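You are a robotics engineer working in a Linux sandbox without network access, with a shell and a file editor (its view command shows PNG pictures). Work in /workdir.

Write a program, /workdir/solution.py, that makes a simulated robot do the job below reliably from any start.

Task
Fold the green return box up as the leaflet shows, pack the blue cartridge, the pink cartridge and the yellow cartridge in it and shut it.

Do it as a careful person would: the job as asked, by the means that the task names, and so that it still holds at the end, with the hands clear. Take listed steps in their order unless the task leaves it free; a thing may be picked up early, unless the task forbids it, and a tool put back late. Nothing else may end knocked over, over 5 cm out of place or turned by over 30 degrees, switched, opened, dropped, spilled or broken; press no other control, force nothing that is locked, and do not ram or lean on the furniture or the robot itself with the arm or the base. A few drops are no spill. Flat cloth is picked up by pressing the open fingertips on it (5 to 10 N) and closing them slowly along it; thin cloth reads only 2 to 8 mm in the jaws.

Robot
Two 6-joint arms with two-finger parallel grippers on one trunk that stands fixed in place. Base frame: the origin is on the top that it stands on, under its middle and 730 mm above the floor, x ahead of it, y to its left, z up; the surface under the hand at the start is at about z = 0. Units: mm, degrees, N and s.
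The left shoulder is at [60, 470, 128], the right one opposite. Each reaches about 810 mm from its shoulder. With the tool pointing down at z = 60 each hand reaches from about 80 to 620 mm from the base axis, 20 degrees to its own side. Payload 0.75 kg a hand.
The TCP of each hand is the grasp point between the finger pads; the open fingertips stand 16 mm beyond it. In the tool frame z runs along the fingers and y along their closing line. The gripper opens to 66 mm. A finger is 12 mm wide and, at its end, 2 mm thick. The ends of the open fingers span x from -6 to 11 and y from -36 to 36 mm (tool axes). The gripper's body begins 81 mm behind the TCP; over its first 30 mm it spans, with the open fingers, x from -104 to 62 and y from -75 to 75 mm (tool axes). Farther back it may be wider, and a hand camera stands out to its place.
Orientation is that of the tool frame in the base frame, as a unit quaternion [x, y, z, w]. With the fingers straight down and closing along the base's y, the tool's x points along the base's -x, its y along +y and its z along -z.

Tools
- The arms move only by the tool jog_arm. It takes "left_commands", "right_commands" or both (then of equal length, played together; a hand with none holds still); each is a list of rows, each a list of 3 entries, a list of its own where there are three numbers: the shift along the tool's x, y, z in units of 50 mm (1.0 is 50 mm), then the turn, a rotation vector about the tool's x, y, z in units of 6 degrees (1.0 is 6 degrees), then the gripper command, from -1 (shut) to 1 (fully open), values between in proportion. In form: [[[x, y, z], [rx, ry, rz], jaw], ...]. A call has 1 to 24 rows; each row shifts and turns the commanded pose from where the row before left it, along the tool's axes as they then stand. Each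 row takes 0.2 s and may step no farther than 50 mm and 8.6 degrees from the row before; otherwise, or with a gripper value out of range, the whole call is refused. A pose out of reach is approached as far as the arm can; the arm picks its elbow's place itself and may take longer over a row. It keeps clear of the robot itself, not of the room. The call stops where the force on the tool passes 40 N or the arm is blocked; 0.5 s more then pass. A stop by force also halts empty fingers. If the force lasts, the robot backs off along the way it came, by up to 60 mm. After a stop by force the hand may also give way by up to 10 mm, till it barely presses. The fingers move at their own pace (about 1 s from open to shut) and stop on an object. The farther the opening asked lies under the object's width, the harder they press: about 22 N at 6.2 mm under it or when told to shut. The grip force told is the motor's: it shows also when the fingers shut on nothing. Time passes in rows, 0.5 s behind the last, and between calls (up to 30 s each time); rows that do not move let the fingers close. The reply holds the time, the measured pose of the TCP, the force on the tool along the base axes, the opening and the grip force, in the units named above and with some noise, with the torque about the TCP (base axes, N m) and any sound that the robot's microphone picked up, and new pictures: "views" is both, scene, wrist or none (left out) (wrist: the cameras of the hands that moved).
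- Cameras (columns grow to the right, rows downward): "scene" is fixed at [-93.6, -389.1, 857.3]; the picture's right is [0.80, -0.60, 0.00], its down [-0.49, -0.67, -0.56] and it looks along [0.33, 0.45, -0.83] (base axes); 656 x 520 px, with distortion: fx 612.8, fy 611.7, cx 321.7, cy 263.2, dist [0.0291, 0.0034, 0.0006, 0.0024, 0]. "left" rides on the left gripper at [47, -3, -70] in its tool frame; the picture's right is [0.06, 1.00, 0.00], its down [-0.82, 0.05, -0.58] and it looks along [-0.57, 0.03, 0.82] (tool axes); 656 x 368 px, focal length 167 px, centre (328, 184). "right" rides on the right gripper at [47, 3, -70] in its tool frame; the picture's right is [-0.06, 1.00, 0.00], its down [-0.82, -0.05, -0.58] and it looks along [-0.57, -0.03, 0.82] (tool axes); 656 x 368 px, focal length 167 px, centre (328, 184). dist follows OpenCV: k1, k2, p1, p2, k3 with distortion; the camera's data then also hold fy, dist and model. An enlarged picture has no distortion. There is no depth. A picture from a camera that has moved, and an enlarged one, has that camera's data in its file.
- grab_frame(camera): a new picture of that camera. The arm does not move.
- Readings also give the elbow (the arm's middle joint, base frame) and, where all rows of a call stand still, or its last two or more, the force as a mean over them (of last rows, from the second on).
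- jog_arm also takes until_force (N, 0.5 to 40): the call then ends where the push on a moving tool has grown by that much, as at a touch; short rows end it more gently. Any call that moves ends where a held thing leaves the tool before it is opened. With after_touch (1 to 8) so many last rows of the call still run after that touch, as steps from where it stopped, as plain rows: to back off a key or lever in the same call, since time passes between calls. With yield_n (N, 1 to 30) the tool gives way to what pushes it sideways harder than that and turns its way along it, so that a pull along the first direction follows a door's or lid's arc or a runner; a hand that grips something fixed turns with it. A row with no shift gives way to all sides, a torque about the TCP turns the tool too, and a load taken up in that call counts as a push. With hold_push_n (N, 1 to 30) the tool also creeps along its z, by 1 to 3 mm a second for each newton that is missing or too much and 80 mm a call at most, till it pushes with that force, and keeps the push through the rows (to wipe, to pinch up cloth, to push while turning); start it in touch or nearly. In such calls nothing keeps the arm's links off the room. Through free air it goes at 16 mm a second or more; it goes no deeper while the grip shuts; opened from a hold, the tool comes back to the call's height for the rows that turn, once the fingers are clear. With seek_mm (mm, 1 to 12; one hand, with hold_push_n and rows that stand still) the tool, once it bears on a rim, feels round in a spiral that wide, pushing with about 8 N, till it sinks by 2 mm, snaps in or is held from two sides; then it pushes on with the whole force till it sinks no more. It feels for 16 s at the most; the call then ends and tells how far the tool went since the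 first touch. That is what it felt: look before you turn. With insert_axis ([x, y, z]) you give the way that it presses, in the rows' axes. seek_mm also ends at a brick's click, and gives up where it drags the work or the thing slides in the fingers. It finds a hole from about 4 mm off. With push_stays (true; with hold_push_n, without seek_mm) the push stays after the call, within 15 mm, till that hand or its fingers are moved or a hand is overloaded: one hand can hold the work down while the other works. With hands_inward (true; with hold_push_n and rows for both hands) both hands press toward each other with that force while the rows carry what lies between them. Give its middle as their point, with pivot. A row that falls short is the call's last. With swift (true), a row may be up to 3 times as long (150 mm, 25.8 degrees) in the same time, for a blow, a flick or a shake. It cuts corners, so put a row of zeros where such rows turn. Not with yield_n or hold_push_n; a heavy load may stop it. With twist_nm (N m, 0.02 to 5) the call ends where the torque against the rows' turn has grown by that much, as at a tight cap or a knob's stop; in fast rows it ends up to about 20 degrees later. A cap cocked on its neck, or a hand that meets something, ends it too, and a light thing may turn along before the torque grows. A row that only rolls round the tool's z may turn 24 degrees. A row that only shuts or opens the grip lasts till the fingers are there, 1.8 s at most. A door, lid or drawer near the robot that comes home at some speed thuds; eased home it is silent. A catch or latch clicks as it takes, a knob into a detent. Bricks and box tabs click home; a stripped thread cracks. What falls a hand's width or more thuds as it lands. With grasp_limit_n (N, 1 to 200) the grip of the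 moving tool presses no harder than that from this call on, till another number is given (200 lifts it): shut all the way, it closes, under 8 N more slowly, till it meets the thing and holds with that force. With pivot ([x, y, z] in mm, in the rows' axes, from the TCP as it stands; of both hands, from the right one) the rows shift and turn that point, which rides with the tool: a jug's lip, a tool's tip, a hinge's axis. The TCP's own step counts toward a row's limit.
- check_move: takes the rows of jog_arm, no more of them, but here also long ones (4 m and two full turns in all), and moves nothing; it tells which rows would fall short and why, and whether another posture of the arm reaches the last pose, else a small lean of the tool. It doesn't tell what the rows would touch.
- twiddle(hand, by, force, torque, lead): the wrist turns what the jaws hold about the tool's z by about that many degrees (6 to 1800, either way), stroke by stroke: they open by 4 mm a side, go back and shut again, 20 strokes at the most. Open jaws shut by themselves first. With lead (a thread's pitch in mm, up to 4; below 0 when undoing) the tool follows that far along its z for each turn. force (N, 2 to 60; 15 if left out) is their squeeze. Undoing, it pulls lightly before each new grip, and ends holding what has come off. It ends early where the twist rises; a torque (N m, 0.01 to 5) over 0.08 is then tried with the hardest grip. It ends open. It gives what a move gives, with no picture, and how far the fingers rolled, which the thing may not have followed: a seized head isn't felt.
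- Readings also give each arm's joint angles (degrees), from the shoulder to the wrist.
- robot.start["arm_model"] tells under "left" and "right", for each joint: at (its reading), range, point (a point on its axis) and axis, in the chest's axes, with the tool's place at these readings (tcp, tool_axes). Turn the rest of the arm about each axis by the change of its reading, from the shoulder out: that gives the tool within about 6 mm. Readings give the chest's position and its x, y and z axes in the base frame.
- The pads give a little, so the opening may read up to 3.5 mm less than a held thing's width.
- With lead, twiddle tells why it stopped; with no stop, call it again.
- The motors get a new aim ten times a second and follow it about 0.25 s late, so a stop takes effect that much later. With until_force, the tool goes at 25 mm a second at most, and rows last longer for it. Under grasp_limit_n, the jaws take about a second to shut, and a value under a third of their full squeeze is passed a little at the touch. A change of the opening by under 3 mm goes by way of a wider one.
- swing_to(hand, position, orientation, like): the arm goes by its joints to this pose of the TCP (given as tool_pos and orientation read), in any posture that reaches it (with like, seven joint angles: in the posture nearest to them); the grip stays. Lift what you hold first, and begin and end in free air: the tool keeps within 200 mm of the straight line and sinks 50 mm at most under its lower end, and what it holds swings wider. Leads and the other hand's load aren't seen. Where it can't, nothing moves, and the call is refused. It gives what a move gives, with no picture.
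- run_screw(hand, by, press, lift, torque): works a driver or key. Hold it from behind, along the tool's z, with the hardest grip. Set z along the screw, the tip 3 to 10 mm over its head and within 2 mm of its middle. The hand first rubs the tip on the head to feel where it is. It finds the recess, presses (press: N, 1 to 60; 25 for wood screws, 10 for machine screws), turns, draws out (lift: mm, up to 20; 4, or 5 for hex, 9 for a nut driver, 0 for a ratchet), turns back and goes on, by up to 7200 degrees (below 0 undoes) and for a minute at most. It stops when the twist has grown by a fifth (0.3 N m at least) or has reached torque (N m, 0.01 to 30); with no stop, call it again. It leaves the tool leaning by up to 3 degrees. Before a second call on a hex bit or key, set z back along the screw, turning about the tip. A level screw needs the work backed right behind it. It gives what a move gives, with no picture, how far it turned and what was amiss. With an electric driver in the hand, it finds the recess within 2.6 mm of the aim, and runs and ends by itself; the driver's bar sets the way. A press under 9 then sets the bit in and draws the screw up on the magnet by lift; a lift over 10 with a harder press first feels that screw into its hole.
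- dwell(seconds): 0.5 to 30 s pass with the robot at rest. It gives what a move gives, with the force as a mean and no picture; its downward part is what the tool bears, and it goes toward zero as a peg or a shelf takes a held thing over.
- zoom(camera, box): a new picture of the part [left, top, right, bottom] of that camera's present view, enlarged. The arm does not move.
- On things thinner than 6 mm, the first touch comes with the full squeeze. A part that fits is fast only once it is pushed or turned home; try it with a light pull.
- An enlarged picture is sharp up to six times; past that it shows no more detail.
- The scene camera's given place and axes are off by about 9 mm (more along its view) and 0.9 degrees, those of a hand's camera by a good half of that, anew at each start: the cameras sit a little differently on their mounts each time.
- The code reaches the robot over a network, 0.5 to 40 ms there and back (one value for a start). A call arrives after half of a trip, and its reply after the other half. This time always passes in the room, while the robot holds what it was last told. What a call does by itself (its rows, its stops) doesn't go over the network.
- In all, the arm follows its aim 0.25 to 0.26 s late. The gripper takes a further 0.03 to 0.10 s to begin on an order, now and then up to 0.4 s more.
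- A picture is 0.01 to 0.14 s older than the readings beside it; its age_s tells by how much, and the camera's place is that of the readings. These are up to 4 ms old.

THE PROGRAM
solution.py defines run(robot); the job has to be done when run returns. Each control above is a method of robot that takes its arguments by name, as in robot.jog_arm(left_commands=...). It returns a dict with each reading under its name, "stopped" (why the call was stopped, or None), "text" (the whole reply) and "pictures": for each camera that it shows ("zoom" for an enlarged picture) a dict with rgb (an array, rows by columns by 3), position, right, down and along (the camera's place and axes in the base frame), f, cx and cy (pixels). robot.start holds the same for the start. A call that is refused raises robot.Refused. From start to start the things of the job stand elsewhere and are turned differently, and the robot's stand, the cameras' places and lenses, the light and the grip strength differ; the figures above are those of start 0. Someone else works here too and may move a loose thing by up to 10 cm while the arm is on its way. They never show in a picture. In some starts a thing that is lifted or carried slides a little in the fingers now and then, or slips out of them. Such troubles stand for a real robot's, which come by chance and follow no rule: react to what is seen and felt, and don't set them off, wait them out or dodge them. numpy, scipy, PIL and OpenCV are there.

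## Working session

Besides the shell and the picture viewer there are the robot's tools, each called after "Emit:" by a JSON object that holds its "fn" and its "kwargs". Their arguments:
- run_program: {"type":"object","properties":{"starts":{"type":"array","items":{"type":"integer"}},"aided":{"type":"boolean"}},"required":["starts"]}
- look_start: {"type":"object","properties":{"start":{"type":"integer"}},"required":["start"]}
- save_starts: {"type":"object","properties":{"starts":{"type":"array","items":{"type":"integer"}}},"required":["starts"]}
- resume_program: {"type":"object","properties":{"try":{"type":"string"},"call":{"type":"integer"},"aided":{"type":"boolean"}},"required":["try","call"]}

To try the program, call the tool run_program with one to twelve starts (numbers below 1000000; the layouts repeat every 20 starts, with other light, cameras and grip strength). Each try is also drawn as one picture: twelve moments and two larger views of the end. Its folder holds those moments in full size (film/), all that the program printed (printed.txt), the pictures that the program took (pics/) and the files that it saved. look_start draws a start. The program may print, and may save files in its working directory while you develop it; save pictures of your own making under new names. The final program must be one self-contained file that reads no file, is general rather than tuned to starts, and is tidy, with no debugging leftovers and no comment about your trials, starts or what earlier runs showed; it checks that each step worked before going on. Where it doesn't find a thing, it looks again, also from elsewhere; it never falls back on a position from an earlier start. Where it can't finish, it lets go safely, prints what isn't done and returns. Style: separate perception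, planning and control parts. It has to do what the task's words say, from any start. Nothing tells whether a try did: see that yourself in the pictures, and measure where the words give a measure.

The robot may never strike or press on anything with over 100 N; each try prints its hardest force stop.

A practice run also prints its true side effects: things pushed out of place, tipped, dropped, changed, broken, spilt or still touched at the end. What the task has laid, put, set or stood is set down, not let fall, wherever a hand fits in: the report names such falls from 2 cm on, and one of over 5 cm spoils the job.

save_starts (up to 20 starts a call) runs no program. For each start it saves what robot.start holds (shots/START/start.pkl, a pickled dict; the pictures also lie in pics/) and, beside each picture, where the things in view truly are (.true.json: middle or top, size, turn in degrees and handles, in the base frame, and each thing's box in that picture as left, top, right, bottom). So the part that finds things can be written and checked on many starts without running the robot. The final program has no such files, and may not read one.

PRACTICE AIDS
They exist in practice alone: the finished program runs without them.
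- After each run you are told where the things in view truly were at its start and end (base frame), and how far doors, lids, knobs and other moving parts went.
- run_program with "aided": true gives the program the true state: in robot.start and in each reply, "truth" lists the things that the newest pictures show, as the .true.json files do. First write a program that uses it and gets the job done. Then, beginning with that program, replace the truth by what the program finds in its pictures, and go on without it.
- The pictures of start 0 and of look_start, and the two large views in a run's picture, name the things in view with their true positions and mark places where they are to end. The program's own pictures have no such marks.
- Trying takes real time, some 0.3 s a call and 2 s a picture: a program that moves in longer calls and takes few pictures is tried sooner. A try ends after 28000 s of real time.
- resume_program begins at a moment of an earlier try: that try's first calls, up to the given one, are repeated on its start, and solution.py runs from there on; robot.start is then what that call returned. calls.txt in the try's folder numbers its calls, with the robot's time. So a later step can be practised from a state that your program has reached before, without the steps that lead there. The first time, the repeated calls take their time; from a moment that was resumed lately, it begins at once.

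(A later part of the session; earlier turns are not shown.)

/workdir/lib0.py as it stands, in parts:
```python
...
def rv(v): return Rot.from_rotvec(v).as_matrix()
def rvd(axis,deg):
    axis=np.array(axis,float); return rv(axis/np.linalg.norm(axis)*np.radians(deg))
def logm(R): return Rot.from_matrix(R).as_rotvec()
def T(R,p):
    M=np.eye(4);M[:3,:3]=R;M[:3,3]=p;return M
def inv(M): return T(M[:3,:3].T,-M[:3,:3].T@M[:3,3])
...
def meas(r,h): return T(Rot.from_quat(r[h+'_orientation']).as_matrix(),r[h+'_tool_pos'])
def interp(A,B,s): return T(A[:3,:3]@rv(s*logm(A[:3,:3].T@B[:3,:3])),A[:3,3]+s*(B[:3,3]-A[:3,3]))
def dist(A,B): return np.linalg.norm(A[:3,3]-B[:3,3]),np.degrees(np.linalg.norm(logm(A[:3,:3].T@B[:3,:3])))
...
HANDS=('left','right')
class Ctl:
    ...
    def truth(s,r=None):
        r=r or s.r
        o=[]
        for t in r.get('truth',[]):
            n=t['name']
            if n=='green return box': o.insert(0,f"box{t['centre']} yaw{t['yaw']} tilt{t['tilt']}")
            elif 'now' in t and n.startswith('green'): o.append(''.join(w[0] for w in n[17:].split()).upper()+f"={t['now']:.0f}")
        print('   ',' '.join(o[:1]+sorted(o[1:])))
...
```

```bash
cd /workdir; cat > kin.py <<'E'
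class Chain:
    USED=[0,1,3,4,5,6]
    def __init__(s,start,h):
        m=start['arm_model'][h];U=s.USED
        s.q0=np.radians(np.array(m['at'])[U]);s.lim=np.radians(np.array(m['range'])[U])
        o=np.array([0,0,128.0])
        s.pt=np.array(m['point'])[U]+o;s.ax=np.array(m['axis'])[U];s.ax/=np.linalg.norm(s.ax,axis=1)[:,None]
        u,_,v=np.linalg.svd(np.array(m['tool_axes']).T);s.M0=T(u@v,np.array(m['tcp'])+o)
        s.K=[np.array([[0,-a[2],a[1]],[a[2],0,-a[0]],[-a[1],a[0],0]]) for a in s.ax]
    def fk(s,q,full=False):
        R=np.eye(3);p=np.zeros(3);P=[];A=[]
        for i in range(6):
            P.append(R@s.pt[i]+p);A.append(R@s.ax[i])
            d=q[i]-s.q0[i];K=s.K[i];Ri=np.eye(3)+np.sin(d)*K+(1-np.cos(d))*K@K
            p=p+R@(s.pt[i]-Ri@s.pt[i]);R=R@Ri
        M=T(R,p)@s.M0
        return (M,np.array(P),np.array(A)) if full else M
    def ik(s,G,q):
        q=np.array(q,float)
        for it in range(40):
            M,P,A=s.fk(q,True)
            e=np.r_[G[:3,3]-M[:3,3],200*logm(G[:3,:3]@M[:3,:3].T)]
            if np.abs(e).max()<0.02:break
            J=np.r_[np.cross(A,M[:3,3]-P).T,200*A.T]
            d=np.linalg.solve(J.T@J+4*np.eye(6),J.T@e)
            q=np.clip(q+d*min(1,0.4/np.abs(d).max()),s.lim[:,0],s.lim[:,1])
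        return q,np.linalg.norm(e)
def qof(r,h): return np.radians(np.array(r[h+'_joint angles'])[Chain.USED])
E
cat > t.py <<'E'
from lib0 import *
exec(open('kin.py').read())
from scipy.optimize import least_squares
from scipy.spatial import cKDTree
half=[(0,-183.5),(28,-183.5),(29,-186.5),(63,-186.5),(64,-183.5),(76,-183.5),(79,-126.3),(79,-120.5),(83,-120.5),(83,-117.3),(128.5,-117.3),(138.5,-97),(138.5,-59),(140.5,-59),(140.5,59),(138.5,59),(138.5,97),(128.5,117.3),(84.5,117.3),(84.5,59),(82.5,59),(82.5,119.7),(78.5,119.7),(78.5,126),(86,126.5),(98,134),(110,149),(127,180),(127,205),(78.5,225),(78.5,232.6),(73,232.6),(61,281.6),(0,281.6)]
slot=[(27,-57.3),(65,-57.3),(65,-52),(27,-52),(27,-57.3)]
pts=[];nrm=[]
for poly in(half,slot):
  for sg in(1,-1):
    for a,b in zip(poly[:-1],poly[1:]):
        a=np.array(a)*[sg,1];b=np.array(b)*[sg,1];L=np.linalg.norm(b-a)
        for t in np.arange(0,L,0.5): pts.append(a+(b-a)*t/L);nrm.append([(b-a)[1]/L,-(b-a)[0]/L])
pts=np.array(pts);nrm=np.array(nrm);tree=cKDTree(pts)
def camT(p): 
    u,_,v=np.linalg.svd(np.stack([p['right'],p['down'],p['along']],1));return T(u@v,p['position'])
def contour(p):
    im=cv2.GaussianBlur(p['rgb'].astype('f4'),(0,0),0.8);g=(im[...,1]-im[...,0])/(im[...,1]+im[...,0]+10)
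    m=g>0.09
    v=im.max(2);dark=(~m)&(v<60);dark=cv2.morphologyEx(dark.astype('u1'),cv2.MORPH_OPEN,np.ones((5,5)));dark=cv2.dilate(dark,np.ones((9,9)))>0
    e=m&~(cv2.erode(m.astype('u1'),np.ones((3,3)))>0)&~dark
    y,x=np.nonzero(e);gy,gx=np.gradient(g);n=np.c_[gx[y,x],gy[y,x]];k=np.linalg.norm(n,axis=1)+1e-6
    return np.c_[x,y]-n/k[:,None]*np.clip((g[y,x]-0.09)/k,-1,1)[:,None]
def back(C,p,uv):
    d=np.c_[(uv[:,0]+.5-p['cx'])/p['f'],(uv[:,1]+.5-p['cy'])/p['f'],np.ones(len(uv))]@C[:3,:3].T
    t=(3-C[2,3])/np.minimum(d[:,2],-1e-3);return (C[:3,3]+d*t[:,None])[:,:2],t
def fit(C0,p):
    uv=contour(p);x=np.zeros(6);mk=lambda x:T(rv(x[:3])@C0[:3,:3],C0[:3,3]+x[3:])
    for sc in[12,12,8,8,5,5,3,3,2,1,1,.6,.6]:
        P,t=back(mk(x),p,uv);d,i=tree.query(P);ok=(d/t*p['f']<3*sc+1)&(t<400)
        w=p['f']/t[ok]
        f=lambda x:np.r_[((back(mk(x),p,uv[ok])[0]-pts[i[ok]])*nrm[i[ok]]).sum(1)*w,x[:3]*20,x[3:]*.1]
        x=least_squares(f,x,loss='cauchy',f_scale=sc,max_nfev=5,x_scale=[.01]*3+[1]*3).x
    return mk(x),ok.sum(),np.median(np.abs(f(x)))
if __name__=='__main__':
  st,data=pickle.load(open('runs/005_start13/cal.pkl','rb'))
  B=T(rvd([0,0,1],-7.15),[295,174,0]);out=[]
  for h,cmd,r in data:
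    p=r['pictures'][h];C0=inv(B)@camT(p);C,n,res=fit(C0,p)
    M=meas(r,h);Mt=B@C@inv(camT(p))@M
    ch=Chain(st,h)
    print(h,n,'%.2f'%res,'dR',np.degrees(logm(Mt[:3,:3]@M[:3,:3].T)),'dRtool',np.degrees(logm(M[:3,:3].T@Mt[:3,:3])),'dp',Mt[:3,3]-M[:3,3],'q',np.degrees(qof(r,h)).round(),'fk %.1f %.1f'%dist(ch.fk(qof(r,h)),M))
    out.append((h,qof(r,h),M,Mt,n))
  pickle.dump((st,out),open('calfit.pkl','wb'))
E
python3 t.py
```

```text
left 1453 0.37 dR [ 0.8 -1.   1.2] dRtool [-0.7 -1.1 -1.2] dp [  5.5   1.6 -13.3] q [ 50.  -3. 112.  12.  74.  42.] fk 0.5 0.1
left 632 0.69 dR [-1.5  1.1 -0.7] dRtool [ 1.8  0.7 -0.3] dp [ 23.8 -13.9 -17.6] q [ 38.  -2. 132.  35.  23.  -8.] fk 0.5 0.1
left 1216 0.52 dR [ 0.3 -1.   1.1] dRtool [ 0.3 -1.1 -1. ] dp [  6.7   7.  -10.8] q [ 55.  -3. 117.  -1.  64.  89.] fk 0.3 0.1
left 1120 0.28 dR [ 1.4 -0.4  1.1] dRtool [-0.9  0.7 -1.4] dp [  3.2  -5.1 -11.1] q [ 48.   6. 107.  18.  74. -24.] fk 0.3 0.1
left 1103 0.26 dR [-0.1 -0.8  0.8] dRtool [-0.2 -0.7 -0.8] dp [12.7  1.8 -7. ] q [ 56.   9. 102. -18.  66.  55.] fk 0.2 0.2
left 850 0.32 dR [ 0.9 -0.6  1.3] dRtool [-0.5 -0.9 -1.3] dp [  5.5   2.2 -13.6] q [45. 15. 98. 18. 68. 42.] fk 0.6 0.1
left 858 0.27 dR [-1.1 -0.7  0.2] dRtool [ 0.4 -0.9 -0.9] dp [14.5 -2.6 -0.7] q [ 78.   9. 116. -47.  62.  79.] fk 0.2 0.1
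left 736 0.31 dR [ 0.1 -0.   1. ] dRtool [-0.2 -0.2 -0.9] dp [  9.9  -0.  -10.4] q [52. 16. 91. 10. 61. 34.] fk 0.6 0.1
left 863 0.26 dR [-0.7 -0.6  0.6] dRtool [-0.7 -0.1 -0.7] dp [  5.  -11.2  -5.6] q [ 72.  -7. 141. -57.  37.  13.] fk 0.2 0.0
left 858 0.27 dR [ 0.8 -0.4  1.1] dRtool [-0.9  0.5 -1. ] dp [  8.4  -6.7 -10. ] q [56. 22. 90.  2. 61. -5.] fk 0.3 0.0
left 1213 0.30 dR [ 0.6 -0.6  1. ] dRtool [-0.8 -0.1 -1. ] dp [  7.4  -4.1 -12. ] q [54. 20. 86.  8. 75.  4.] fk 0.3 0.1
left 888 0.23 dR [1.  0.8 0.4] dRtool [ 0.3  1.  -0.9] dp [  2.1 -10.5  -4.1] q [ 41. -12. 132.  51.  44. -78.] fk 0.1 0.1
left 1101 0.33 dR [0.1 0.6 0.3] dRtool [ 0.   0.4 -0.5] dp [ 8.  -9.2 -4.4] q [ 46. -15. 134.  40.  26. -33.] fk 0.4 0.2
left 991 0.32 dR [-0.6 -0.8  0.6] dRtool [ 0.9 -0.3 -0.6] dp [ 7.4  6.  -8.5] q [ 63.   0. 112. -17.  53. 121.] fk 0.5 0.1
right 768 0.22 dR [-0.1 -1.5  2.6] dRtool [ 0.6  0.2 -3. ] dp [  6.2 -10.3   6.1] q [48. 23. 85. 33. 60. 20.] fk 0.4 0.2
right 1094 0.28 dR [-0.5  0.6  2.6] dRtool [-0.2  0.5 -2.7] dp [ 8.7 -1.5  9.1] q [ 64.  56.  18.  -6. 106.  -2.] fk 0.5 0.1
right 1075 0.26 dR [-0.5  0.6  2.6] dRtool [-0.3  0.5 -2.7] dp [ 8.9 -2.   8.9] q [ 64.  57.  16.  -4. 108.   0.] fk 0.8 0.1
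right 702 0.25 dR [-0.8 -1.8  2.7] dRtool [-0.7 -1.1 -3.1] dp [-4.3  0.1 15.7] q [  51.   10.  112.   78.   25. -175.] fk 0.2 0.1
right 952 0.32 dR [ 0.2 -1.   3. ] dRtool [ 0.2  0.3 -3.1] dp [ 7.9 -7.4  4.8] q [52. 25. 92. 26. 54. 15.] fk 0.3 0.1
right 931 0.41 dR [-1.5  0.6  2.9] dRtool [-1.3  0.1 -3.1] dp [-0.6  5.2  9.7] q [ 64.  32.  77.  -6.  69. -84.] fk 0.4 0.1
right 900 0.26 dR [-0.6  0.6  2.7] dRtool [-0.5  0.2 -2.7] dp [ 7.8 -0.8  8.6] q [ 61.  38.  56.  -9.  81. -13.] fk 0.3 0.1
right 858 0.25 dR [-2.1 -0.4  2.1] dRtool [-1.  -0.7 -2.7] dp [-3.8  1.3  7.6] q [ 66.  14. 104. -25.  31. -92.] fk 0.3 0.1
right 873 0.26 dR [-1.2 -0.7  2.7] dRtool [-0.8 -1.  -2.7] dp [-3.4  0.5  9.6] q [  62.   12.  109.   16.   18. -115.] fk 0.8 0.1
right 1022 0.28 dR [-1.3 -0.2  3. ] dRtool [-0.7 -1.1 -3. ] dp [-5.1  0.8  8.2] q [  62.   26.   86.    4.   46. -128.] fk 0.3 0.1
right 393 0.18 dR [-0.3 -1.5  2.3] dRtool [-0.3 -1.1 -2.5] dp [ 0.3  2.3 13.6] q [  60.   14.  110.  111.    3. -168.] fk 0.5 0.0
right 965 0.26 dR [-0.1 -2.2  2.7] dRtool [-0.2 -1.5 -3.1] dp [ 5.4 -1.3 13.3] q [  64.   17.   93.  160.  -36. -151.] fk 0.6 0.2
right 863 0.23 dR [ 0.5 -1.7  2.5] dRtool [-0.2 -1.7 -2.6] dp [ 7.7  0.6 12.5] q [  62.   18.   93.  166.  -38. -174.] fk 0.8 0.2
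right 946 0.28 dR [ 0.2 -2.5  2.5] dRtool [-0.1 -1.6 -3.2] dp [ 7.2 -1.5 12.9] q [  60.   15.   98.  175.  -29. -171.] fk 0.3 0.1
```

```bash
cd /workdir; cat > t2.py <<'E'
from lib0 import *
exec(open('kin.py').read())
from scipy.optimize import least_squares
st,out=pickle.load(open('calfit.pkl','rb'))
def grav(ch,q):
    M,P,A=ch.fk(q,True)
    # masses: upper arm, forearm, wrist, hand
    ms=[(1,0.8,(P[1]+P[2])/2),(2,0.32,(P[2]+P[3])/2),(3,0.41,(P[3]+P[4])/2),(4,0.12,(P[4]+P[5])/2),(5,0.6,(M@[-15,0,-100,1])[:3])]
    t=np.zeros(6)
    for k,m,c in ms:
        for j in range(k+1): t[j]+=A[j]@np.cross((c-P[j])/1000,[0,0,-9.81*m])
    return t
np.set_printoptions(precision=2)
for h in HANDS:
    ch=Chain(st,h);D=[o for i,o in enumerate(out) if o[0]==h and i!=1]
    G=[grav(ch,o[1]) for o in D]
    for mode in range(4):
        def f(x,pr=False):
            r=[]
            for (_,q,M,Mt,n),g in zip(D,G):
                dq=x[:6]+(mode>0)*x[12:18]*g+(mode>1)*x[18:24]*np.tanh(g/0.05)
                X=ch.fk(q+np.radians(dq))@inv(ch.fk(q))@M@T(rv(np.radians(x[6:9])),x[9:12])
                if mode>2: X=T(rv(np.radians(x[24:27])),x[27:30])@X
                r.append(np.r_[X[:3,3]-Mt[:3,3],3*np.degrees(logm(X[:3,:3]@Mt[:3,:3].T))])
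            if pr: return np.array(r)
            return np.r_[np.ravel(r),x[:9]*.3,x[9:12]*.1,x[12:]*.5]
        x=least_squares(f,np.zeros(30)).x
        print(h,mode,'rms',f(x,True).std(0),'\n   off',x[:6],'cam',x[6:12],'comp',x[12:18],'bl',x[18:24],x[24:] if mode>2 else '')
        if mode==2: print(np.c_[f(x,True),G].round(1))
E
python3 t2.py
```

```text
left 0 rms [0.84 0.59 0.52 0.48 0.66 0.46] 
   off [ 0.28 -0.05  0.11 -1.13 -0.18  1.03] cam [ 0.22  0.18 -0.75 -7.72  2.37 10.46] comp [0. 0. 0. 0. 0. 0.] bl [0. 0. 0. 0. 0. 0.] 
left 1 rms [0.79 0.61 0.51 0.46 0.67 0.45] 
   off [ 0.31 -0.13  0.74 -1.17 -0.22  1.06] cam [ 0.22  0.23 -0.77 -7.61  2.53 10.43] comp [ 0.    0.02 -0.19 -0.28  0.12 -0.27] bl [0. 0. 0. 0. 0. 0.] 
left 2 rms [0.79 0.6  0.5  0.47 0.67 0.43] 
   off [ 0.31 -0.1   0.52 -1.17 -0.21  1.06] cam [ 0.22  0.23 -0.79 -7.63  2.53 10.37] comp [-0.    0.02 -0.18 -0.43  0.45 -0.05] bl [-0.   -0.04  0.19  0.03 -0.09 -0.07] 
[[ 2.1  0.8  0.8 -0.5  1.4  0.1  0.   4.1  3.3 -0.1  0.   0. ]
 [ 0.4  0.3  0.5 -0.6  0.4 -0.1  0.   4.   3.2  0.1  0.   0. ]
 [ 0.1 -0.5 -1.1 -0.4  0.3 -0.5  0.   4.8  3.2 -0.2 -0.   0. ]
 [-0.3  0.4  0.6 -0.3 -0.5  0.5  0.   5.2  3.3  0.2  0.1 -0. ]
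 [ 0.2  0.2  0.1 -0.2  0.9 -0.7  0.   5.7  3.2 -0.1  0.   0. ]
 [-0.8  0.4 -0.1  0.1 -0.5  0.1  0.   4.8  2.9  0.4 -0.1 -0. ]
 [-0.8 -1.2 -0.3  0.8 -0.8  0.2  0.   6.1  3.5 -0.   0.2  0. ]
 [ 0.7 -0.1  0.2  0.1  1.2 -0.7  0.   3.2  2.8  0.2  0.  -0.1]
 [-0.9  0.7  0.  -1.  -0.2 -0.2  0.   6.4  3.3 -0.   0.2  0. ]
 [-0.3  0.4  0.2  0.5 -0.1  0.7  0.   6.3  3.4 -0.1  0.1  0. ]
 [-0.5 -0.9 -0.8 -0.2 -0.6  0.4  0.   3.3  3.3 -0.3  0.   0. ]
 [-0.   0.5  0.2  0.4 -0.   0.2  0.   3.1  3.5 -0.2  0.3  0. ]
 [ 0.5 -0.4 -0.2  0.1 -0.1  0.4  0.   4.4  3.3  0.2  0.1  0. ]]
left 3 rms [0.75 0.6  0.5  0.51 0.67 0.4 ] 
   off [ 0.22 -0.09  0.49 -1.12 -0.21  0.99] cam [ 0.27  0.25 -0.77 -7.69  2.54 10.17] comp [-0.    0.03 -0.15 -0.41  0.37 -0.06] bl [ 0.   -0.03  0.18  0.03 -0.06 -0.08] [-0.03 -0.13 -0.01 -0.09 -0.63 -0.24]
right 0 rms [0.77 0.54 1.21 0.83 0.72 0.48] 
   off [-0.19  0.12 -0.44 -0.08  1.04 -1.42] cam [-0.23 -0.38 -1.56 -4.07 -6.72 -7.68] comp [0. 0. 0. 0. 0. 0.] bl [0. 0. 0. 0. 0. 0.] 
right 1 rms [0.76 0.47 1.09 0.94 0.65 0.47] 
   off [-0.18 -0.19 -1.03 -0.17  1.06 -1.36] cam [-0.27 -0.46 -1.58 -4.22 -6.47 -7.49] comp [ 0.    0.04  0.15  0.01  0.64 -1.24] bl [0. 0. 0. 0. 0. 0.] 
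right 2 rms [0.75 0.47 1.1  0.93 0.57 0.51] 
   off [-0.18 -0.15 -0.81 -0.18  1.04 -1.37] cam [-0.29 -0.47 -1.58 -4.26 -6.43 -7.47] comp [ 0.    0.05  0.18  0.3   0.52 -0.13] bl [ 0.   -0.05 -0.29 -0.05  0.04 -0.22] 
[[ 0.4  0.7 -2.2  1.6  0.2  0.7  0.   6.6  3.5 -0.2  0.2  0. ]
 [-1.  -0.5 -0.4  0.1 -0.4 -0.   0.   8.5  3.4  0.1  0.1 -0. ]
 [-0.8 -0.1 -0.4  0.2 -0.5  0.1  0.   8.5  3.4  0.   0.1 -0. ]
 [ 0.5 -0.5 -2.5  2.3 -0.2 -0.1  0.   5.3  3.3 -0.3 -0.1 -0.1]
 [-0.1 -0.1  0.9  0.8 -0.   0.1  0.   6.6  3.3 -0.2  0.2  0. ]
 [ 0.7  0.7 -1.   1.4  0.5 -0.8  0.   7.1  3.3 -0.   0.  -0. ]
 [-0.9  0.1  0.9 -0.8 -0.6 -0.3  0.   7.8  3.6  0.1  0.1 -0. ]
 [-0.6  0.1  0.5 -0.5 -1.2 -0.8  0.   5.7  3.4  0.1  0.3 -0. ]
 [-0.9  0.1  0.3 -0.7 -0.5 -0.1  0.   5.5  3.3 -0.1  0.4 -0.1]
 [-0.2 -0.1  0.5 -0.7 -0.6 -1.   0.   6.7  3.4 -0.1  0.2 -0. ]
 [-0.6 -1.2  1.   0.8 -1.2  0.7  0.   5.8  3.4 -0.1 -0.3 -0.1]
 [ 1.4 -0.4 -0.6  1.   0.7 -0.1  0.   6.3  3.7  0.1 -0.4 -0. ]
 [-0.4  0.1  1.  -0.6 -0.5  0.4  0.   6.3  3.7  0.1 -0.4 -0. ]
 [ 1.1 -0.5 -0.3  0.5  0.5 -0.1  0.   6.1  3.6  0.  -0.5  0. ]]
right 3 rms [0.69 0.47 1.1  0.73 0.54 0.45] 
   off [-0.19 -0.57 -0.49 -0.1   0.92 -1.37] cam [-0.2  -0.57 -1.6  -4.23 -6.38 -5.75] comp [-0.    0.05  0.18  0.28 -0.04 -0.02] bl [ 0.   -0.2  -0.18 -0.01  0.01 -0.27] [-0.47  0.2   0.04  0.09 -0.59  0.11]
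```

```bash
cd /workdir
cat > t3.py <<'E'
from lib0 import *
exec(open('kin.py').read())
st,data=pickle.load(open('runs/005_start13/cal.pkl','rb'))
ch=Chain(st,'left');np.set_printoptions(precision=2);qp=None
for h,cmd,r in data[:14]:
    q=qof(r,h);qc,e=ch.ik(cmd@inv(meas(r,h))@ch.fk(q),q)
    print(np.degrees(q-qc),np.degrees(q-qp).round() if qp is not None else '');qp=q
E
python3 t3.py
```

```text
[-0.   -1.13  0.78 -0.63 -0.5   0.09] 
[-0.13 -0.94 -0.34  0.03  1.   -0.47] [-12.   1.  21.  24. -51. -50.]
[-0.31 -0.54  0.69 -0.39 -0.45 -0.39] [ 16.  -0. -16. -36.  41.  97.]
[ 0.31 -0.73  0.86 -0.4  -0.42  0.45] [  -6.    8.  -10.   20.    9. -113.]
[-0.29 -0.92  1.16  0.   -0.46 -0.41] [  7.   3.  -5. -37.  -8.  78.]
[ 0.28 -0.7   0.59 -0.76 -0.2   0.29] [-11.   6.  -4.  36.   2. -12.]
[-0.2  -0.43 -0.24 -0.37  0.17  0.21] [ 33.  -6.  17. -65.  -6.  36.]
[ 0.29 -0.58  0.49 -0.85  0.01  0.47] [-26.   7. -25.  57.  -1. -45.]
[-0.04  0.45 -0.33 -0.64  0.47  0.71] [ 20. -24.  50. -67. -24. -21.]
[ 0.5  -0.48  0.54 -0.86 -0.14  0.02] [-16.  29. -51.  59.  25. -19.]
[ 0.31  0.96  0.53 -0.69 -0.3  -0.48] [-2. -2. -4.  6. 14. 10.]
[ 0.01  0.3  -0.29 -0.18  0.16 -0.22] [-13. -32.  46.  42. -31. -83.]
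[-0.82  0.18  0.1   1.84  0.41 -2.62] [  5.  -3.   2. -11. -18.  45.]
[ 0.09 -0.66  0.82 -0.68 -0.23 -0.25] [ 17.  15. -22. -57.  27. 154.]
```

```bash
cd /workdir; cat > lib1.py <<'E'
DB=np.radians([0.28,0.65,0.55,0.45,0.4,0.4])
class Arm:
    def __init__(s,start,h):
        s.h=h;s.ch=Chain(start,h);s.dq=np.zeros(6);s.cmd=meas(start,h);s.q=qof(start,h);s.off=np.zeros(6);s.jaw=1.0;s.goal=s.cmd.copy()
class C2:
    def __init__(s,robot,arms=None):
        s.robot=robot;s.r=robot.start;s.a=arms or {h:Arm(s.r,h) for h in HANDS};s.n=0
    def qm(s,h):
        a=s.a[h];return a.ch.ik(meas(s.r,h),qof(s.r,h))[0]
    def pose(s,h):
        a=s.a[h];return a.ch.fk(s.qm(h)+a.dq)
    def tip(s,h): return (s.pose(h)@[0,0,16,1])[:3]
    def send(s,seq,jaws=None,**kw):
        N=len(next(iter(seq.values())))
        for i in range(0,N,24):
            args={};b=min(N,i+24)
            for h,q in seq.items():
                a=s.a[h];rows=[];prev=a.cmd
                for M in q[i:b]:
                    D=inv(prev)@M;prev=M;rows.append([(D[:3,3]/50).tolist(),(np.degrees(logm(D[:3,:3]))/6).tolist(),float(a.jaw)])
                args[h+'_commands']=rows
            k2=dict(kw)
            if b<N:k2.pop('views',None)
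            s.r=s.robot.jog_arm(**args,**k2);s.n+=1
            if 'short' in s.r['text']: print('  SHORT',[l for l in s.r['text'].split('\n') if 'short' in l][0][:200])
            if s.r['stopped']:
                if 'as was asked' not in s.r['stopped']: print('  STOP',s.r['stopped'][:200])
                for h,q in seq.items():
                    a=s.a[h];M=meas(s.r,h);q=[a.cmd]+q[i:b];c=[interp(q[k],q[k+1],t/20) for k in range(len(q)-1) for t in range(21)]
                    a.cmd=min(c,key=lambda C:dist(C,M)[0]);a.q=s.qm(h);a.off=a.ch.ik(a.cmd,a.q)[0]-a.q;a.goal=s.pose(h)
                return False
            for h,q in seq.items(): s.a[h].cmd=q[b-1]
        return True
    def move(s,step=25,ang=5,jaw={},ff=1.0,kw={},**paths):
        paths={h:[s.a[h].goal]+(list(p) if isinstance(p,list) else [p]) for h,p in paths.items()}
        for h in jaw: s.a[h].jaw=jaw[h]
        seq={h:[] for h in paths}
        for i in range(1,len(next(iter(paths.values())))):
            k=max(max(1,int(np.ceil(max(dist(p[i-1],p[i])[0]/step,dist(p[i-1],p[i])[1]/ang)))) for p in paths.values())
            for h,p in paths.items():
                a=s.a[h]
                for j in range(k):
                    G=interp(p[i-1],p[i],(j+1)/k);q,e=a.ch.ik(G,a.q+a.dq);q=q-a.dq
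                    if e>1: raise RuntimeError(f'unreachable {h} {G[:3,3]} {np.degrees(q)} {e}')
                    a.off=np.clip(a.off+3*(q-a.q),-DB*ff,DB*ff);a.q=q;a.goal=G
                    seq[h].append(a.ch.fk(q+a.off))
        return s.send(seq,**kw)
    def settle(s,*hs,n=4,tol=1.0):
        for it in range(n):
            seq={}
            for h in hs:
                a=s.a[h]
                if np.linalg.norm(s.tip(h)-(a.goal@[0,0,16,1])[:3])<tol: continue
                qm=s.qm(h);e=a.q-qm;now=a.q+a.off-qm
                act=np.abs(e)>np.radians(0.06)
                new=np.where(now*np.sign(e)>0.6*DB,a.off+e,np.sign(e)*DB*0.8)
                a.off=np.where(act,new,a.off);seq[h]=[a.ch.fk(a.q+a.off)]
            if not seq: return
            s.send(seq)
    def swing(s,h,G,q0=None):
        a=s.a[h];q,e=a.ch.ik(G,a.q+a.dq if q0 is None else q0);q=q-a.dq
        if e>1: raise RuntimeError(f'unreachable {h} {G[:3,3]} {np.degrees(q)} {e}')
        M=a.ch.fk(q)
        s.r=s.robot.swing_to(hand=h,position=M[:3,3].tolist(),orientation=Rot.from_matrix(M[:3,:3]).as_quat().tolist(),like=np.insert(np.degrees(q),2,0).tolist());s.n+=1
        if s.r['stopped']: print('  STOP swing',s.r['stopped'])
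        a.cmd=M;a.q=q;a.off=np.zeros(6);a.goal=G
    def show(s,tag,h,B=np.eye(4)):
        print(tag,h,'#%d'%s.n,'tip',(inv(B)@np.r_[s.tip(h),1])[:3],'err',B[:3,:3].T@(s.tip(h)-(s.a[h].goal@[0,0,16,1])[:3]),'F',B[:3,:3].T@s.r[h+'_contact_force'],s.r[h+'_gripper_width'],[l for l in s.r['text'].split('\n') if 'sound' in l or 'heard' in l or 'click' in l] or '')
    def look(s,cam='scene'):
        r=s.robot.grab_frame(camera=cam);s.n+=1;Ctl.truth(s,r);return r
    def touch(s,h,d=15,f=4,dirn=(0,0,-1)):
        G=T(np.eye(3),np.array(dirn)*d)@s.a[h].goal
        return not s.move(step=2,kw=dict(until_force=f),**{h:G})
def tilt(az,deg):
    a=np.radians(az);t=np.radians(deg);return np.array([np.cos(a)*np.sin(t),np.sin(a)*np.sin(t),-np.cos(t)])
E
cat lib0.py kin.py lib1.py > solution.py; cat >> solution.py <<'E'
def run(robot):
    import os
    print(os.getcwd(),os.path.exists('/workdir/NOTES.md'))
    c=C2(robot);B=T(rvd([0,0,1],-7.15),[295,174,0])
    c.a['left'].dq=np.radians([0.28,-0.05,0.11,-1.13,-0.18,1.5]);c.a['right'].dq=np.radians([-0.19,0.12,-0.44,-0.08,1.04,-2.5])
    bt=lambda p,z,y,off=(0,0,16):B@tip(p,z,y,off)
    c.move(left=bt([-150,0,110],tilt(0,35),[0,1,0]),right=bt([0,-30,80],tilt(80,40),[-1,0,0]),jaw=dict(left=-1,right=-1))
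    c.show('a','left',B);c.show('a','right',B)
    c.move(left=bt([-155,0,20],tilt(0,35),[0,1,0]),right=bt([0,-30,20],tilt(80,40),[-1,0,0]))
    c.show('a','left',B);c.show('a','right',B)
    c.settle('left','right')
    c.show('b','left',B);c.show('b','right',B)
    c.touch('right',25);c.show('touch','right',B)
    c.move(right=T(np.eye(3),[0,0,-4])@c.a['right'].goal);c.show('press','right',B)
    c.touch('left',30);c.show('touch','left',B)
    z0=(inv(B)@np.r_[c.tip('left'),1])[2]
    c.look()
    for x in(-148,-143,-139,-135):
        c.move(left=bt([x,0,z0],tilt(0,35),[0,1,0]),step=3);c.show('slide','left',B)
    c.look();c.look('left')
    for x,z in((-134,4),(-132,9),(-130,15),(-120,25),(-105,35),(-85,42),(-65,40),(-50,30)):
        c.move(left=bt([x,0,z0+z],tilt(0,35),[0,1,0]),step=3);c.show('lift','left',B);c.look()
    c.move(left=bt([-150,0,100],tilt(0,35),[0,1,0]),step=10);c.look();robot.dwell(seconds=5);c.look();robot.dwell(seconds=30);c.look()
E
```

```text
(no output)
```

Emit:
{"fn": "run_program", "kwargs": {"starts": [13], "aided": true}}

```text
start 13: the program ran to its end; ended at 69 s after 38 calls; force stops 0; side effects: ink box is still touched; picture: runs/006_start13/film.png
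truly, at the start (base frame, mm): green return box middle [295.0, 174.0, 2.0], turned -7.0 degrees; blue cartridge middle [189.0, -112.0, 8.0], turned 153.0 degrees; green return box inside top [295.0, 176.0, 3.0], turned -7.0 degrees; pink cartridge middle [448.0, -62.0, 8.0], turned 85.0 degrees; yellow cartridge middle [424.0, -152.0, 8.0], turned 16.0 degrees; green return box right side middle [404.0, 160.0, 2.0], turned to -0.0 degrees (shut 90.0, open 0.0); green return box right front ear middle [393.0, 73.0, 2.0], turned to -0.0 degrees (shut 90.0, open 0.0); green return box right back ear middle [415.0, 247.0, 2.0], turned to 0.0 degrees (shut 90.0, open 0.0); green return box front wall middle [283.0, 84.0, 2.0], turned to -0.0 degrees (shut 90.0, open 0.0); green return box back wall middle [306.0, 264.0, 2.0], turned to -0.0 degrees (shut 90.0, open 0.0); green return box wall top middle [279.0, 52.0, 2.0], turned to -0.0 degrees (shut 90.0, open 0.0); green return box inner wall middle [275.0, 20.0, 2.0], turned to -0.0 degrees (shut 90.0, open 0.0); green return box right lid wing middle [414.0, 340.0, 2.0], turned to 0.0 degrees (shut 90.0, open 0.0); green return box lid middle [316.0, 349.0, 2.0], turned to -0.0 degrees (shut 90.0, open 0.0); leaflet middle [598.0, 319.0, 133.0], turned -88.0 degrees; green return box left side middle [185.0, 187.0, 2.0], turned to -0.0 degrees (shut 90.0, open 0.0)
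truly, at the end (base frame, mm): green return box middle [296.0, 177.0, 2.0], turned -7.0 degrees; blue cartridge middle [189.0, -112.0, 8.0], turned 153.0 degrees; pink cartridge middle [448.0, -62.0, 8.0], turned 85.0 degrees; yellow cartridge middle [424.0, -152.0, 8.0], turned 16.0 degrees; green return box front wall middle [285.0, 87.0, 2.0], turned to -0.0 degrees (shut 90.0, open 0.0); green return box wall top middle [281.0, 55.0, 2.0], turned to -0.0 degrees (shut 90.0, open 0.0); green return box inner wall middle [277.0, 23.0, 2.0], turned to 0.0 degrees (shut 90.0, open 0.0); green return box left side middle [186.0, 191.0, 2.0], turned to -0.0 degrees (shut 90.0, open 0.0); green return box right side middle [406.0, 163.0, 2.0], turned to 0.0 degrees (shut 90.0, open 0.0); green return box left front ear middle [176.0, 104.0, 2.0], turned to 0.0 degrees (shut 90.0, open 0.0); green return box right front ear middle [395.0, 76.0, 2.0], turned to 0.0 degrees (shut 90.0, open 0.0); green return box back wall middle [307.0, 267.0, 2.0], turned to 0.0 degrees (shut 90.0, open 0.0); green return box left back ear middle [197.0, 278.0, 2.0], turned to 0.0 degrees (shut 90.0, open 0.0); green return box right back ear middle [417.0, 250.0, 2.0], turned to 0.0 degrees (shut 90.0, open 0.0); green return box lid middle [318.0, 352.0, 2.0], turned to -0.0 degrees (shut 90.0, open 0.0); green return box left lid wing middle [221.0, 367.0, 2.0], turned to 0.0 degrees (shut 90.0, open 0.0)
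truly, parts that move: green return box right side turns from 90 (shut) to 0 (open) degrees: -0 at the start, -0 to -0 on the way, 0 at the end; green return box right front ear turns from 90 (shut) to 0 (open) degrees: -0 at the start, -0 to -0 on the way, 0 at the end; green return box right back ear turns from 90 (shut) to 0 (open) degrees: 0 at the start, 0 to 0 on the way, 0 at the end; green return box front wall turns from 90 (shut) to 0 (open) degrees: -0 at the start, -0 to -0 on the way, -0 at the end; green return box back wall turns from 90 (shut) to 0 (open) degrees: -0 at the start, -0 to -0 on the way, 0 at the end; green return box wall top turns from 90 (shut) to 0 (open) degrees: -0 at the start, -0 to -0 on the way, -0 at the end; green return box inner wall turns from 90 (shut) to 0 (open) degrees: -0 at the start, -0 to -0 on the way, 0 at the end; green return box right lid wing turns from 90 (shut) to 0 (open) degrees: 0 at the start, 0 to 0 on the way, 0 at the end
0.4 1.4 0.1] 0.0 
    box[296.0, 177.0, 2.0] yaw-7.0 tilt0 BW=-0 FW=0 IW=-0 LBE=0 LFE=0 LLW=0 LS=0 RBE=0 RFE=0 RS=0 WT=-0
slide left #11 tip [-150.3   -2.4    6.5] err [-2.3 -2.4 -0.1] F [-2.6 -2.3 -2.9] 0.0 
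slide left #12 tip [-140.8   -3.9    8. ] err [ 2.2 -3.9  1.3] F [-1.6 -2.1  0.4] 0.0 
slide left #13 tip [-137.2   -3.7    7.9] err [ 1.8 -3.7  1.2] F [-1.5 -0.9  1.7] 0.0 
slide left #14 tip [-133.8   -2.7    8.1] err [ 1.2 -2.7  1.4] F [-1.5 -0.1  0.2] 0.0 
    box[296.0, 177.0, 2.0] yaw-7.0 tilt0 BW=-0 FW=0 IW=-0 LBE=0 LFE=0 LLW=0 LS=-0 RBE=0 RFE=0 RS=0 WT=-0
    box[296.0, 177.0, 2.0] yaw-7.0 tilt0 BW=-0 FW=0 IW=-0 LBE=0 LFE=0 LLW=0 LS=-0 RBE=0 RFE=0 RS=0 WT=-0
lift left #17 tip [-132.3   -1.3   11.2] err [ 1.7 -1.3  0.5] F [-0.5  1.6 -4.3] 0.0 
    box[296.0, 177.0, 2.0] yaw-7.0 tilt0 BW=-0 FW=0 IW=-0 LBE=0 LFE=0 LLW=0 LS=0 RBE=0 RFE=0 RS=0 WT=-0
lift left #19 tip [-129.7   -2.8   17.6] err [ 2.3 -2.8  1.9] F [-0.7  0.8 -3.6] 0.0 
    box[296.0, 177.0, 2.0] yaw-7.0 tilt0 BW=-0 FW=0 IW=-0 LBE=0 LFE=0 LLW=0 LS=0 RBE=0 RFE=0 RS=0 WT=-0
lift left #21 tip [-128.    -2.8   23.2] err [ 2.  -2.8  1.5] F [-1.1  0.6 -4.6] 0.0 
    box[296.0, 177.0, 2.0] yaw-7.0 tilt0 BW=-0 FW=0 IW=-0 LBE=0 LFE=0 LLW=0 LS=0 RBE=0 RFE=0 RS=0 WT=-0
lift left #23 tip [-118.2   -2.4   32.9] err [ 1.8 -2.4  1.2] F [-1.3  0.3 -4.8] 0.0 
    box[296.0, 177.0, 2.0] yaw-7.0 tilt0 BW=-0 FW=0 IW=-0 LBE=0 LFE=0 LLW=0 LS=0 RBE=0 RFE=0 RS=0 WT=-0
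lift left #25 tip [-103.    -2.6   42.5] err [ 2.  -2.6  0.8] F [-1.  -0.3 -3.2] 0.0 
    box[296.0, 177.0, 2.0] yaw-7.0 tilt0 BW=-0 FW=0 IW=-0 LBE=0 LFE=0 LLW=0 LS=0 RBE=0 RFE=0 RS=0 WT=-0
lift left #27 tip [-83.1  -4.5  50.6] err [ 1.9 -4.5  1.9] F [-1.9 -0.4 -3.4] 0.0 
    box[296.0, 177.0, 2.0] yaw-7.0 tilt0 BW=-0 FW=0 IW=-0 LBE=0 LFE=0 LLW=0 LS=0 RBE=0 RFE=0 RS=0 WT=-0
lift left #29 tip [-62.9  -4.8  45.5] err [ 2.1 -4.8 -1.2] F [-2.8  4.   0.8] 0.0 
    box[296.0, 177.0, 2.0] yaw-7.0 tilt0 BW=-0 FW=0 IW=-0 LBE=0 LFE=0 LLW=0 LS=0 RBE=0 RFE=0 RS=0 WT=-0
lift left #31 tip [-47.7  -6.2  36.2] err [ 2.3 -6.2 -0.5] F [-1.5  4.   1.3] 0.0 
    box[296.0, 177.0, 2.0] yaw-7.0 tilt0 BW=-0 FW=0 IW=-0 LBE=0 LFE=0 LLW=0 LS=0 RBE=0 RFE=0 RS=0 WT=-0
    box[296.0, 177.0, 2.0] yaw-7.0 tilt0 BW=-0 FW=0 IW=-0 L=0 LBE=0 LFE=0 LS=-0 RBE=0 RFE=0 RS=0 WT=-0
    box[296.0, 177.0, 2.0] yaw-7.0 tilt0 BW=-0 FW=0 IW=-0 L=0 LBE=0 LFE=0 LS=-0 RBE=0 RFE=0 RS=0 WT=-0
    box[296.0, 177.0, 2.0] yaw-7.0 tilt0 BW=0 FW=-0 IW=0 L=-0 LBE=0 LFE=0 LS=-0 RBE=0 RFE=0 RS=0 WT=-0
```

```bash
cd /workdir; head -12 runs/006_start13/printed.txt; cat > devhead.py <<'E'
import builtins
_log=open('log.txt','w')
def print(*a,**k): builtins.print(*a,**k,file=_log);_log.flush()
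E
cat > last <<'E'
#!/bin/bash
ls -d /workdir/runs/* | tail -${1:-1} | head -1
E
chmod +x last; cat devhead.py lib0.py kin.py lib1.py > solution.py; cat >> solution.py <<'E'
def run(robot):
    c=C2(robot);B=T(rvd([0,0,1],-7.15),[295,174,0])
    c.a['left'].dq=np.radians([0.28,-0.05,0.11,-1.13,-0.18,1.5]);c.a['right'].dq=np.radians([-0.19,0.12,-0.44,-0.08,1.04,-2.5])
    bt=lambda p,z,y,off=(0,0,16):B@tip(p,z,y,off)
    c.move(left=bt([-150,0,110],tilt(0,35),[0,1,0]),right=bt([0,-30,80],tilt(80,40),[-1,0,0]),jaw=dict(left=-1,right=-1))
    c.move(left=bt([-155,0,20],tilt(0,35),[0,1,0]),right=bt([0,-30,20],tilt(80,40),[-1,0,0]))
    c.settle('left','right')
    for z in(10,6,2,-2):
        c.move(left=bt([-155,0,z],tilt(0,35),[0,1,0]),right=bt([0,-30,z-1],tilt(80,40),[-1,0,0]),step=2)
        c.show('down','left',B);c.show('down','right',B)
    for x in(-148,-143,-139,-135):
        c.move(left=bt([x,0,0],tilt(0,35),[0,1,0]),step=3);c.show('slide','left',B)
    c.look();c.look('left')
    for x,z in((-134,7),(-132,12),(-130,18),(-120,28),(-105,38),(-85,45),(-65,42),(-50,32)):
        c.move(left=bt([x,0,z],tilt(0,35),[0,1,0]),step=3);c.show('lift','left',B);c.look()
    c.move(left=bt([-150,0,100],tilt(0,35),[0,1,0]),step=10);c.look();robot.dwell(seconds=5);c.look();robot.dwell(seconds=30);c.look()
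E
```

```text
/workdir/runs/006_start13 True
a left #1 tip [-147.2    1.6  110.5] err [2.8 1.6 0.5] F [ 0.7 -1.9  2. ] 0.0 
a right #1 tip [ -1.7 -30.8  76.7] err [-1.7 -0.8 -3.3] F [-2.4 -8.7 -0.3] 0.1 
a left #2 tip [-153.6    0.5   20.4] err [1.4 0.5 0.4] F [ 0.5 -1.4  3.1] 0.0 
a right #2 tip [ -2.1 -30.6  16.7] err [-2.1 -0.6 -3.3] F [ 0.5 -0.4  2.7] 0.1 
b left #6 tip [-154.1    0.2   19.8] err [ 0.9  0.2 -0.2] F [ 0.7 -5.3 -1.8] 0.0 
b right #6 tip [  1.  -28.4  23. ] err [1.  1.6 3. ] F [ 2.6 10.9 -3. ] 0.1 
touch right #7 tip [  2.4 -29.6  10.1] err [0. 0. 0.] F [1.1 4.5 0.4] 0.1 
press right #8 tip [  4.  -27.6   9.6] err [1.6 2.  3.5] F [-0.7 -6.2  6.5] 0.1 
touch left #9 tip [-152.6   -0.9    6.7] err [0. 0. 0.] F [0.4 1.4 0.1] 0.0 
    box[296.0, 177.0, 2.0] yaw-7.0 tilt0 BW=-0 FW=0 IW=-0 LBE=0 LFE=0 LLW=0 LS=0 RBE=0 RFE=0 RS=0 WT=-0
slide left #11 tip [-150.3   -2.4    6.5] err [-2.3 -2.4 -0.1] F [-2.6 -2.3 -2.9] 0.0 
```

Emit:
{"fn": "run_program", "kwargs": {"starts": [13], "aided": true}}

```text
start 13: the program ran to its end; ended at 69 s after 38 calls; force stops 0; side effects: ink box is still touched; picture: runs/007_start13/film.png
truly, at the start (base frame, mm): green return box middle [295.0, 174.0, 2.0], turned -7.0 degrees; blue cartridge middle [189.0, -112.0, 8.0], turned 153.0 degrees; green return box inside top [295.0, 176.0, 3.0], turned -7.0 degrees; pink cartridge middle [448.0, -62.0, 8.0], turned 85.0 degrees; yellow cartridge middle [424.0, -152.0, 8.0], turned 16.0 degrees; green return box right side middle [404.0, 160.0, 2.0], turned to -0.0 degrees (shut 90.0, open 0.0); green return box right front ear middle [393.0, 73.0, 2.0], turned to -0.0 degrees (shut 90.0, open 0.0); green return box right back ear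 middle [415.0, 247.0, 2.0], turned to 0.0 degrees (shut 90.0, open 0.0); green return box front wall middle [283.0, 84.0, 2.0], turned to -0.0 degrees (shut 90.0, open 0.0); green return box back wall middle [306.0, 264.0, 2.0], turned to -0.0 degrees (shut 90.0, open 0.0); green return box wall top middle [279.0, 52.0, 2.0], turned to -0.0 degrees (shut 90.0, open 0.0); green return box inner wall middle [275.0, 20.0, 2.0], turned to -0.0 degrees (shut 90.0, open 0.0); green return box right lid wing middle [414.0, 340.0, 2.0], turned to 0.0 degrees (shut 90.0, open 0.0); green return box lid middle [316.0, 349.0, 2.0], turned to -0.0 degrees (shut 90.0, open 0.0); leaflet middle [598.0, 319.0, 133.0], turned -88.0 degrees; green return box left side middle [185.0, 187.0, 2.0], turned to -0.0 degrees (shut 90.0, open 0.0)
truly, at the end (base frame, mm): green return box middle [297.0, 179.0, 2.0], turned -7.0 degrees; blue cartridge middle [189.0, -112.0, 8.0], turned 153.0 degrees; green return box inside top [297.0, 181.0, 3.0], turned -7.0 degrees; pink cartridge middle [448.0, -62.0, 8.0], turned 85.0 degrees; yellow cartridge middle [424.0, -152.0, 8.0], turned 16.0 degrees; green return box front wall middle [285.0, 89.0, 2.0], turned to 0.0 degrees (shut 90.0, open 0.0); green return box wall top middle [281.0, 57.0, 2.0], turned to -0.0 degrees (shut 90.0, open 0.0); green return box inner wall middle [277.0, 25.0, 2.0], turned to -0.0 degrees (shut 90.0, open 0.0); green return box left side middle [187.0, 193.0, 2.0], turned to 0.0 degrees (shut 90.0, open 0.0); green return box left front ear middle [176.0, 106.0, 2.0], turned to 0.0 degrees (shut 90.0, open 0.0); green return box right side middle [407.0, 165.0, 2.0], turned to 0.0 degrees (shut 90.0, open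 0.0); green return box right front ear middle [395.0, 78.0, 2.0], turned to 0.0 degrees (shut 90.0, open 0.0); green return box back wall middle [308.0, 269.0, 2.0], turned to 0.0 degrees (shut 90.0, open 0.0); green return box left back ear middle [198.0, 280.0, 2.0], turned to 0.0 degrees (shut 90.0, open 0.0); green return box right back ear middle [418.0, 252.0, 2.0], turned to 0.0 degrees (shut 90.0, open 0.0); green return box lid middle [319.0, 354.0, 2.0], turned to -0.0 degrees (shut 90.0, open 0.0)
truly, parts that move: green return box right side turns from 90 (shut) to 0 (open) degrees: -0 at the start, -0 to -0 on the way, 0 at the end; green return box right front ear turns from 90 (shut) to 0 (open) degrees: -0 at the start, -0 to -0 on the way, 0 at the end; green return box right back ear turns from 90 (shut) to 0 (open) degrees: 0 at the start, 0 to 0 on the way, 0 at the end; green return box front wall turns from 90 (shut) to 0 (open) degrees: -0 at the start, -0 to -0 on the way, 0 at the end; green return box back wall turns from 90 (shut) to 0 (open) degrees: -0 at the start, -0 to -0 on the way, 0 at the end; green return box wall top turns from 90 (shut) to 0 (open) degrees: -0 at the start, -0 to -0 on the way, -0 at the end; green return box inner wall turns from 90 (shut) to 0 (open) degrees: -0 at the start, -0 to -0 on the way, -0 at the end; green return box right lid wing turns from 90 (shut) to 0 (open) degrees: 0 at the start, 0 to 0 on the way, 0 at the end
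```

```bash
cd /workdir; cat $(./last)/log.txt | sed 's/ [A-Z]*=-\?0\b//g'
```

```text
down left #7 tip [-152.8    0.7    8.8] err [ 2.2  0.7 -1.2] F [-0.1 -1.2  1.5] 0.0 
down right #7 tip [  1.5 -29.5   9.5] err [1.5 0.5 0.5] F [0.1 0.8 5.6] 0.1 
down left #8 tip [-152.9    0.8    6.6] err [2.1 0.8 0.6] F [-2.4  2.8  9.6] 0.0 
down right #8 tip [  1.7 -28.5   9.4] err [1.7 1.5 4.4] F [-0.4 -1.7  7.6] 0.1 
down left #9 tip [-152.9    0.8    6.6] err [2.1 0.8 4.6] F [-6.7  9.7 25.5] 0.0 
down right #9 tip [  2.1 -27.2   9.5] err [2.1 2.8 8.5] F [-0.3 -1.9  8.9] 0.1 
down left #10 tip [-153.     0.9    6.5] err [2.  0.9 8.5] F [-8.7 13.2 33.7] 0.0 
down right #10 tip [  2.2 -25.9   9.4] err [ 2.2  4.1 12.4] F [-0.4 -1.3 10.8] 0.1 
slide left #11 tip [-152.3   -0.1    6.4] err [-4.3 -0.1  6.4] F [-13.8   7.7  16.4] 0.0 
slide left #12 tip [-148.2   -2.8    6.7] err [-5.2 -2.8  6.7] F [-12.2   4.   11.7] 0.0 
slide left #13 tip [-143.2   -3.     6.8] err [-4.2 -3.   6.8] F [-5.   3.6  2.5] 0.0 
slide left #14 tip [-136.2   -2.4    6.6] err [-1.2 -2.4  6.6] F [-4.5  2.   1.5] 0.0 
    box[296.0, 179.0, 2.0] yaw-7.0 tilt0
    box[296.0, 179.0, 2.0] yaw-7.0 tilt0
lift left #17 tip [-130.     1.5   10.4] err [4.  1.5 3.4] F [-0.8  0.9 -4.7] 0.0 
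    box[297.0, 179.0, 2.0] yaw-7.0 tilt0
lift left #19 tip [-128.9    1.2   14.5] err [3.1 1.2 2.5] F [-0.3  0.6 -5. ] 0.0 
    box[297.0, 179.0, 2.0] yaw-7.0 tilt0
lift left #21 tip [-126.5   -0.2   21.2] err [ 3.5 -0.2  3.2] F [-1.   0.1 -4.6] 0.0 
    box[297.0, 179.0, 2.0] yaw-7.0 tilt0
lift left #23 tip [-117.     0.6   30.4] err [3.  0.6 2.4] F [-1.3  0.7 -3.8] 0.0 
    box[297.0, 179.0, 2.0] yaw-7.0 tilt0
lift left #25 tip [-102.2   -0.5   40. ] err [ 2.8 -0.5  2. ] F [-1.4  0.5 -5.2] 0.0 
    box[297.0, 179.0, 2.0] yaw-7.0 tilt0
lift left #27 tip [-84.1  -1.2  46.8] err [ 0.9 -1.2  1.8] F [-1.7 -0.4 -3. ] 0.0 
    box[297.0, 179.0, 2.0] yaw-7.0 tilt0
lift left #29 tip [-63.4  -1.4  42.5] err [ 1.6 -1.4  0.5] F [-3.1  5.7  0. ] 0.0 
    box[297.0, 179.0, 2.0] yaw-7.0 tilt0
lift left #31 tip [-47.7  -2.   33.6] err [ 2.3 -2.   1.6] F [-0.8  3.   1.7] 0.0 
    box[297.0, 179.0, 2.0] yaw-7.0 tilt0
    box[297.0, 179.0, 2.0] yaw-7.0 tilt0
    box[297.0, 179.0, 2.0] yaw-7.0 tilt0
    box[297.0, 179.0, 2.0] yaw-7.0 tilt0
```

```bash
cd /workdir; cat devhead.py lib0.py kin.py lib1.py > solution.py; cat >> solution.py <<'E'
def run(robot):
    c=C2(robot);S=robot.start['pictures']['scene']
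    def proj(p):
        d=p-S['position'];return np.array([d@S['right']/(d@S['along'])*S['f']+S['cx'],d@S['down']/(d@S['along'])*S['f']+S['cy']])
    p=np.array([250,-100,150.]);v=p-S['position'];v/=np.linalg.norm(v)
    c.move(left=tip([330,400,230],[0,0,-1],[0,1,0]))
    z=np.cross(v,np.cross([0,0,-1],v));z/=np.linalg.norm(z)
    z=np.array([-1.0,0.4,0]);z=np.array([0,0,-1.0]);z=z-v*(z@v);z/=np.linalg.norm(z)
    z=rvd(v,-75)@z
    if z[1]<0: z=rvd(v,150)@z
    print(z)
    out=[]
    for y,jaw in((np.cross(z,-v),1),(np.cross(z,-v),-1),(v,-1),(v,1)):
        G=tip(p,z,y)
        best=None
        for q0 in([.8,.2,1.3,0,1,0],[.8,.2,1.3,1,1,-1],[.8,.2,1.3,-1,1,1],[.8,.2,1.3,0,-1,0],[.8,.2,1.3,-1,1,2.5],[.8,.2,1.3,-1,1,-2.5]):
            q,e=c.a['right'].ch.ik(G,q0)
            if e<1: best=q;break
        c.swing('right',G,best);c.move(right=[G]*6,jaw=dict(right=jaw))
        u=proj(p-z*70);r=robot.zoom(camera='scene',box=[u[0]-110,u[1]-88,u[0]+110,u[1]+88]);out.append((c.pose('right'),r['pictures']['zoom']))
        u=proj(p-z*15);r=robot.zoom(camera='scene',box=[u[0]-50,u[1]-40,u[0]+50,u[1]+40]);out.append((c.pose('right'),r['pictures']['zoom']))
    pickle.dump(out,open('f.pkl','wb'))
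E
```

```text
(no output)
```

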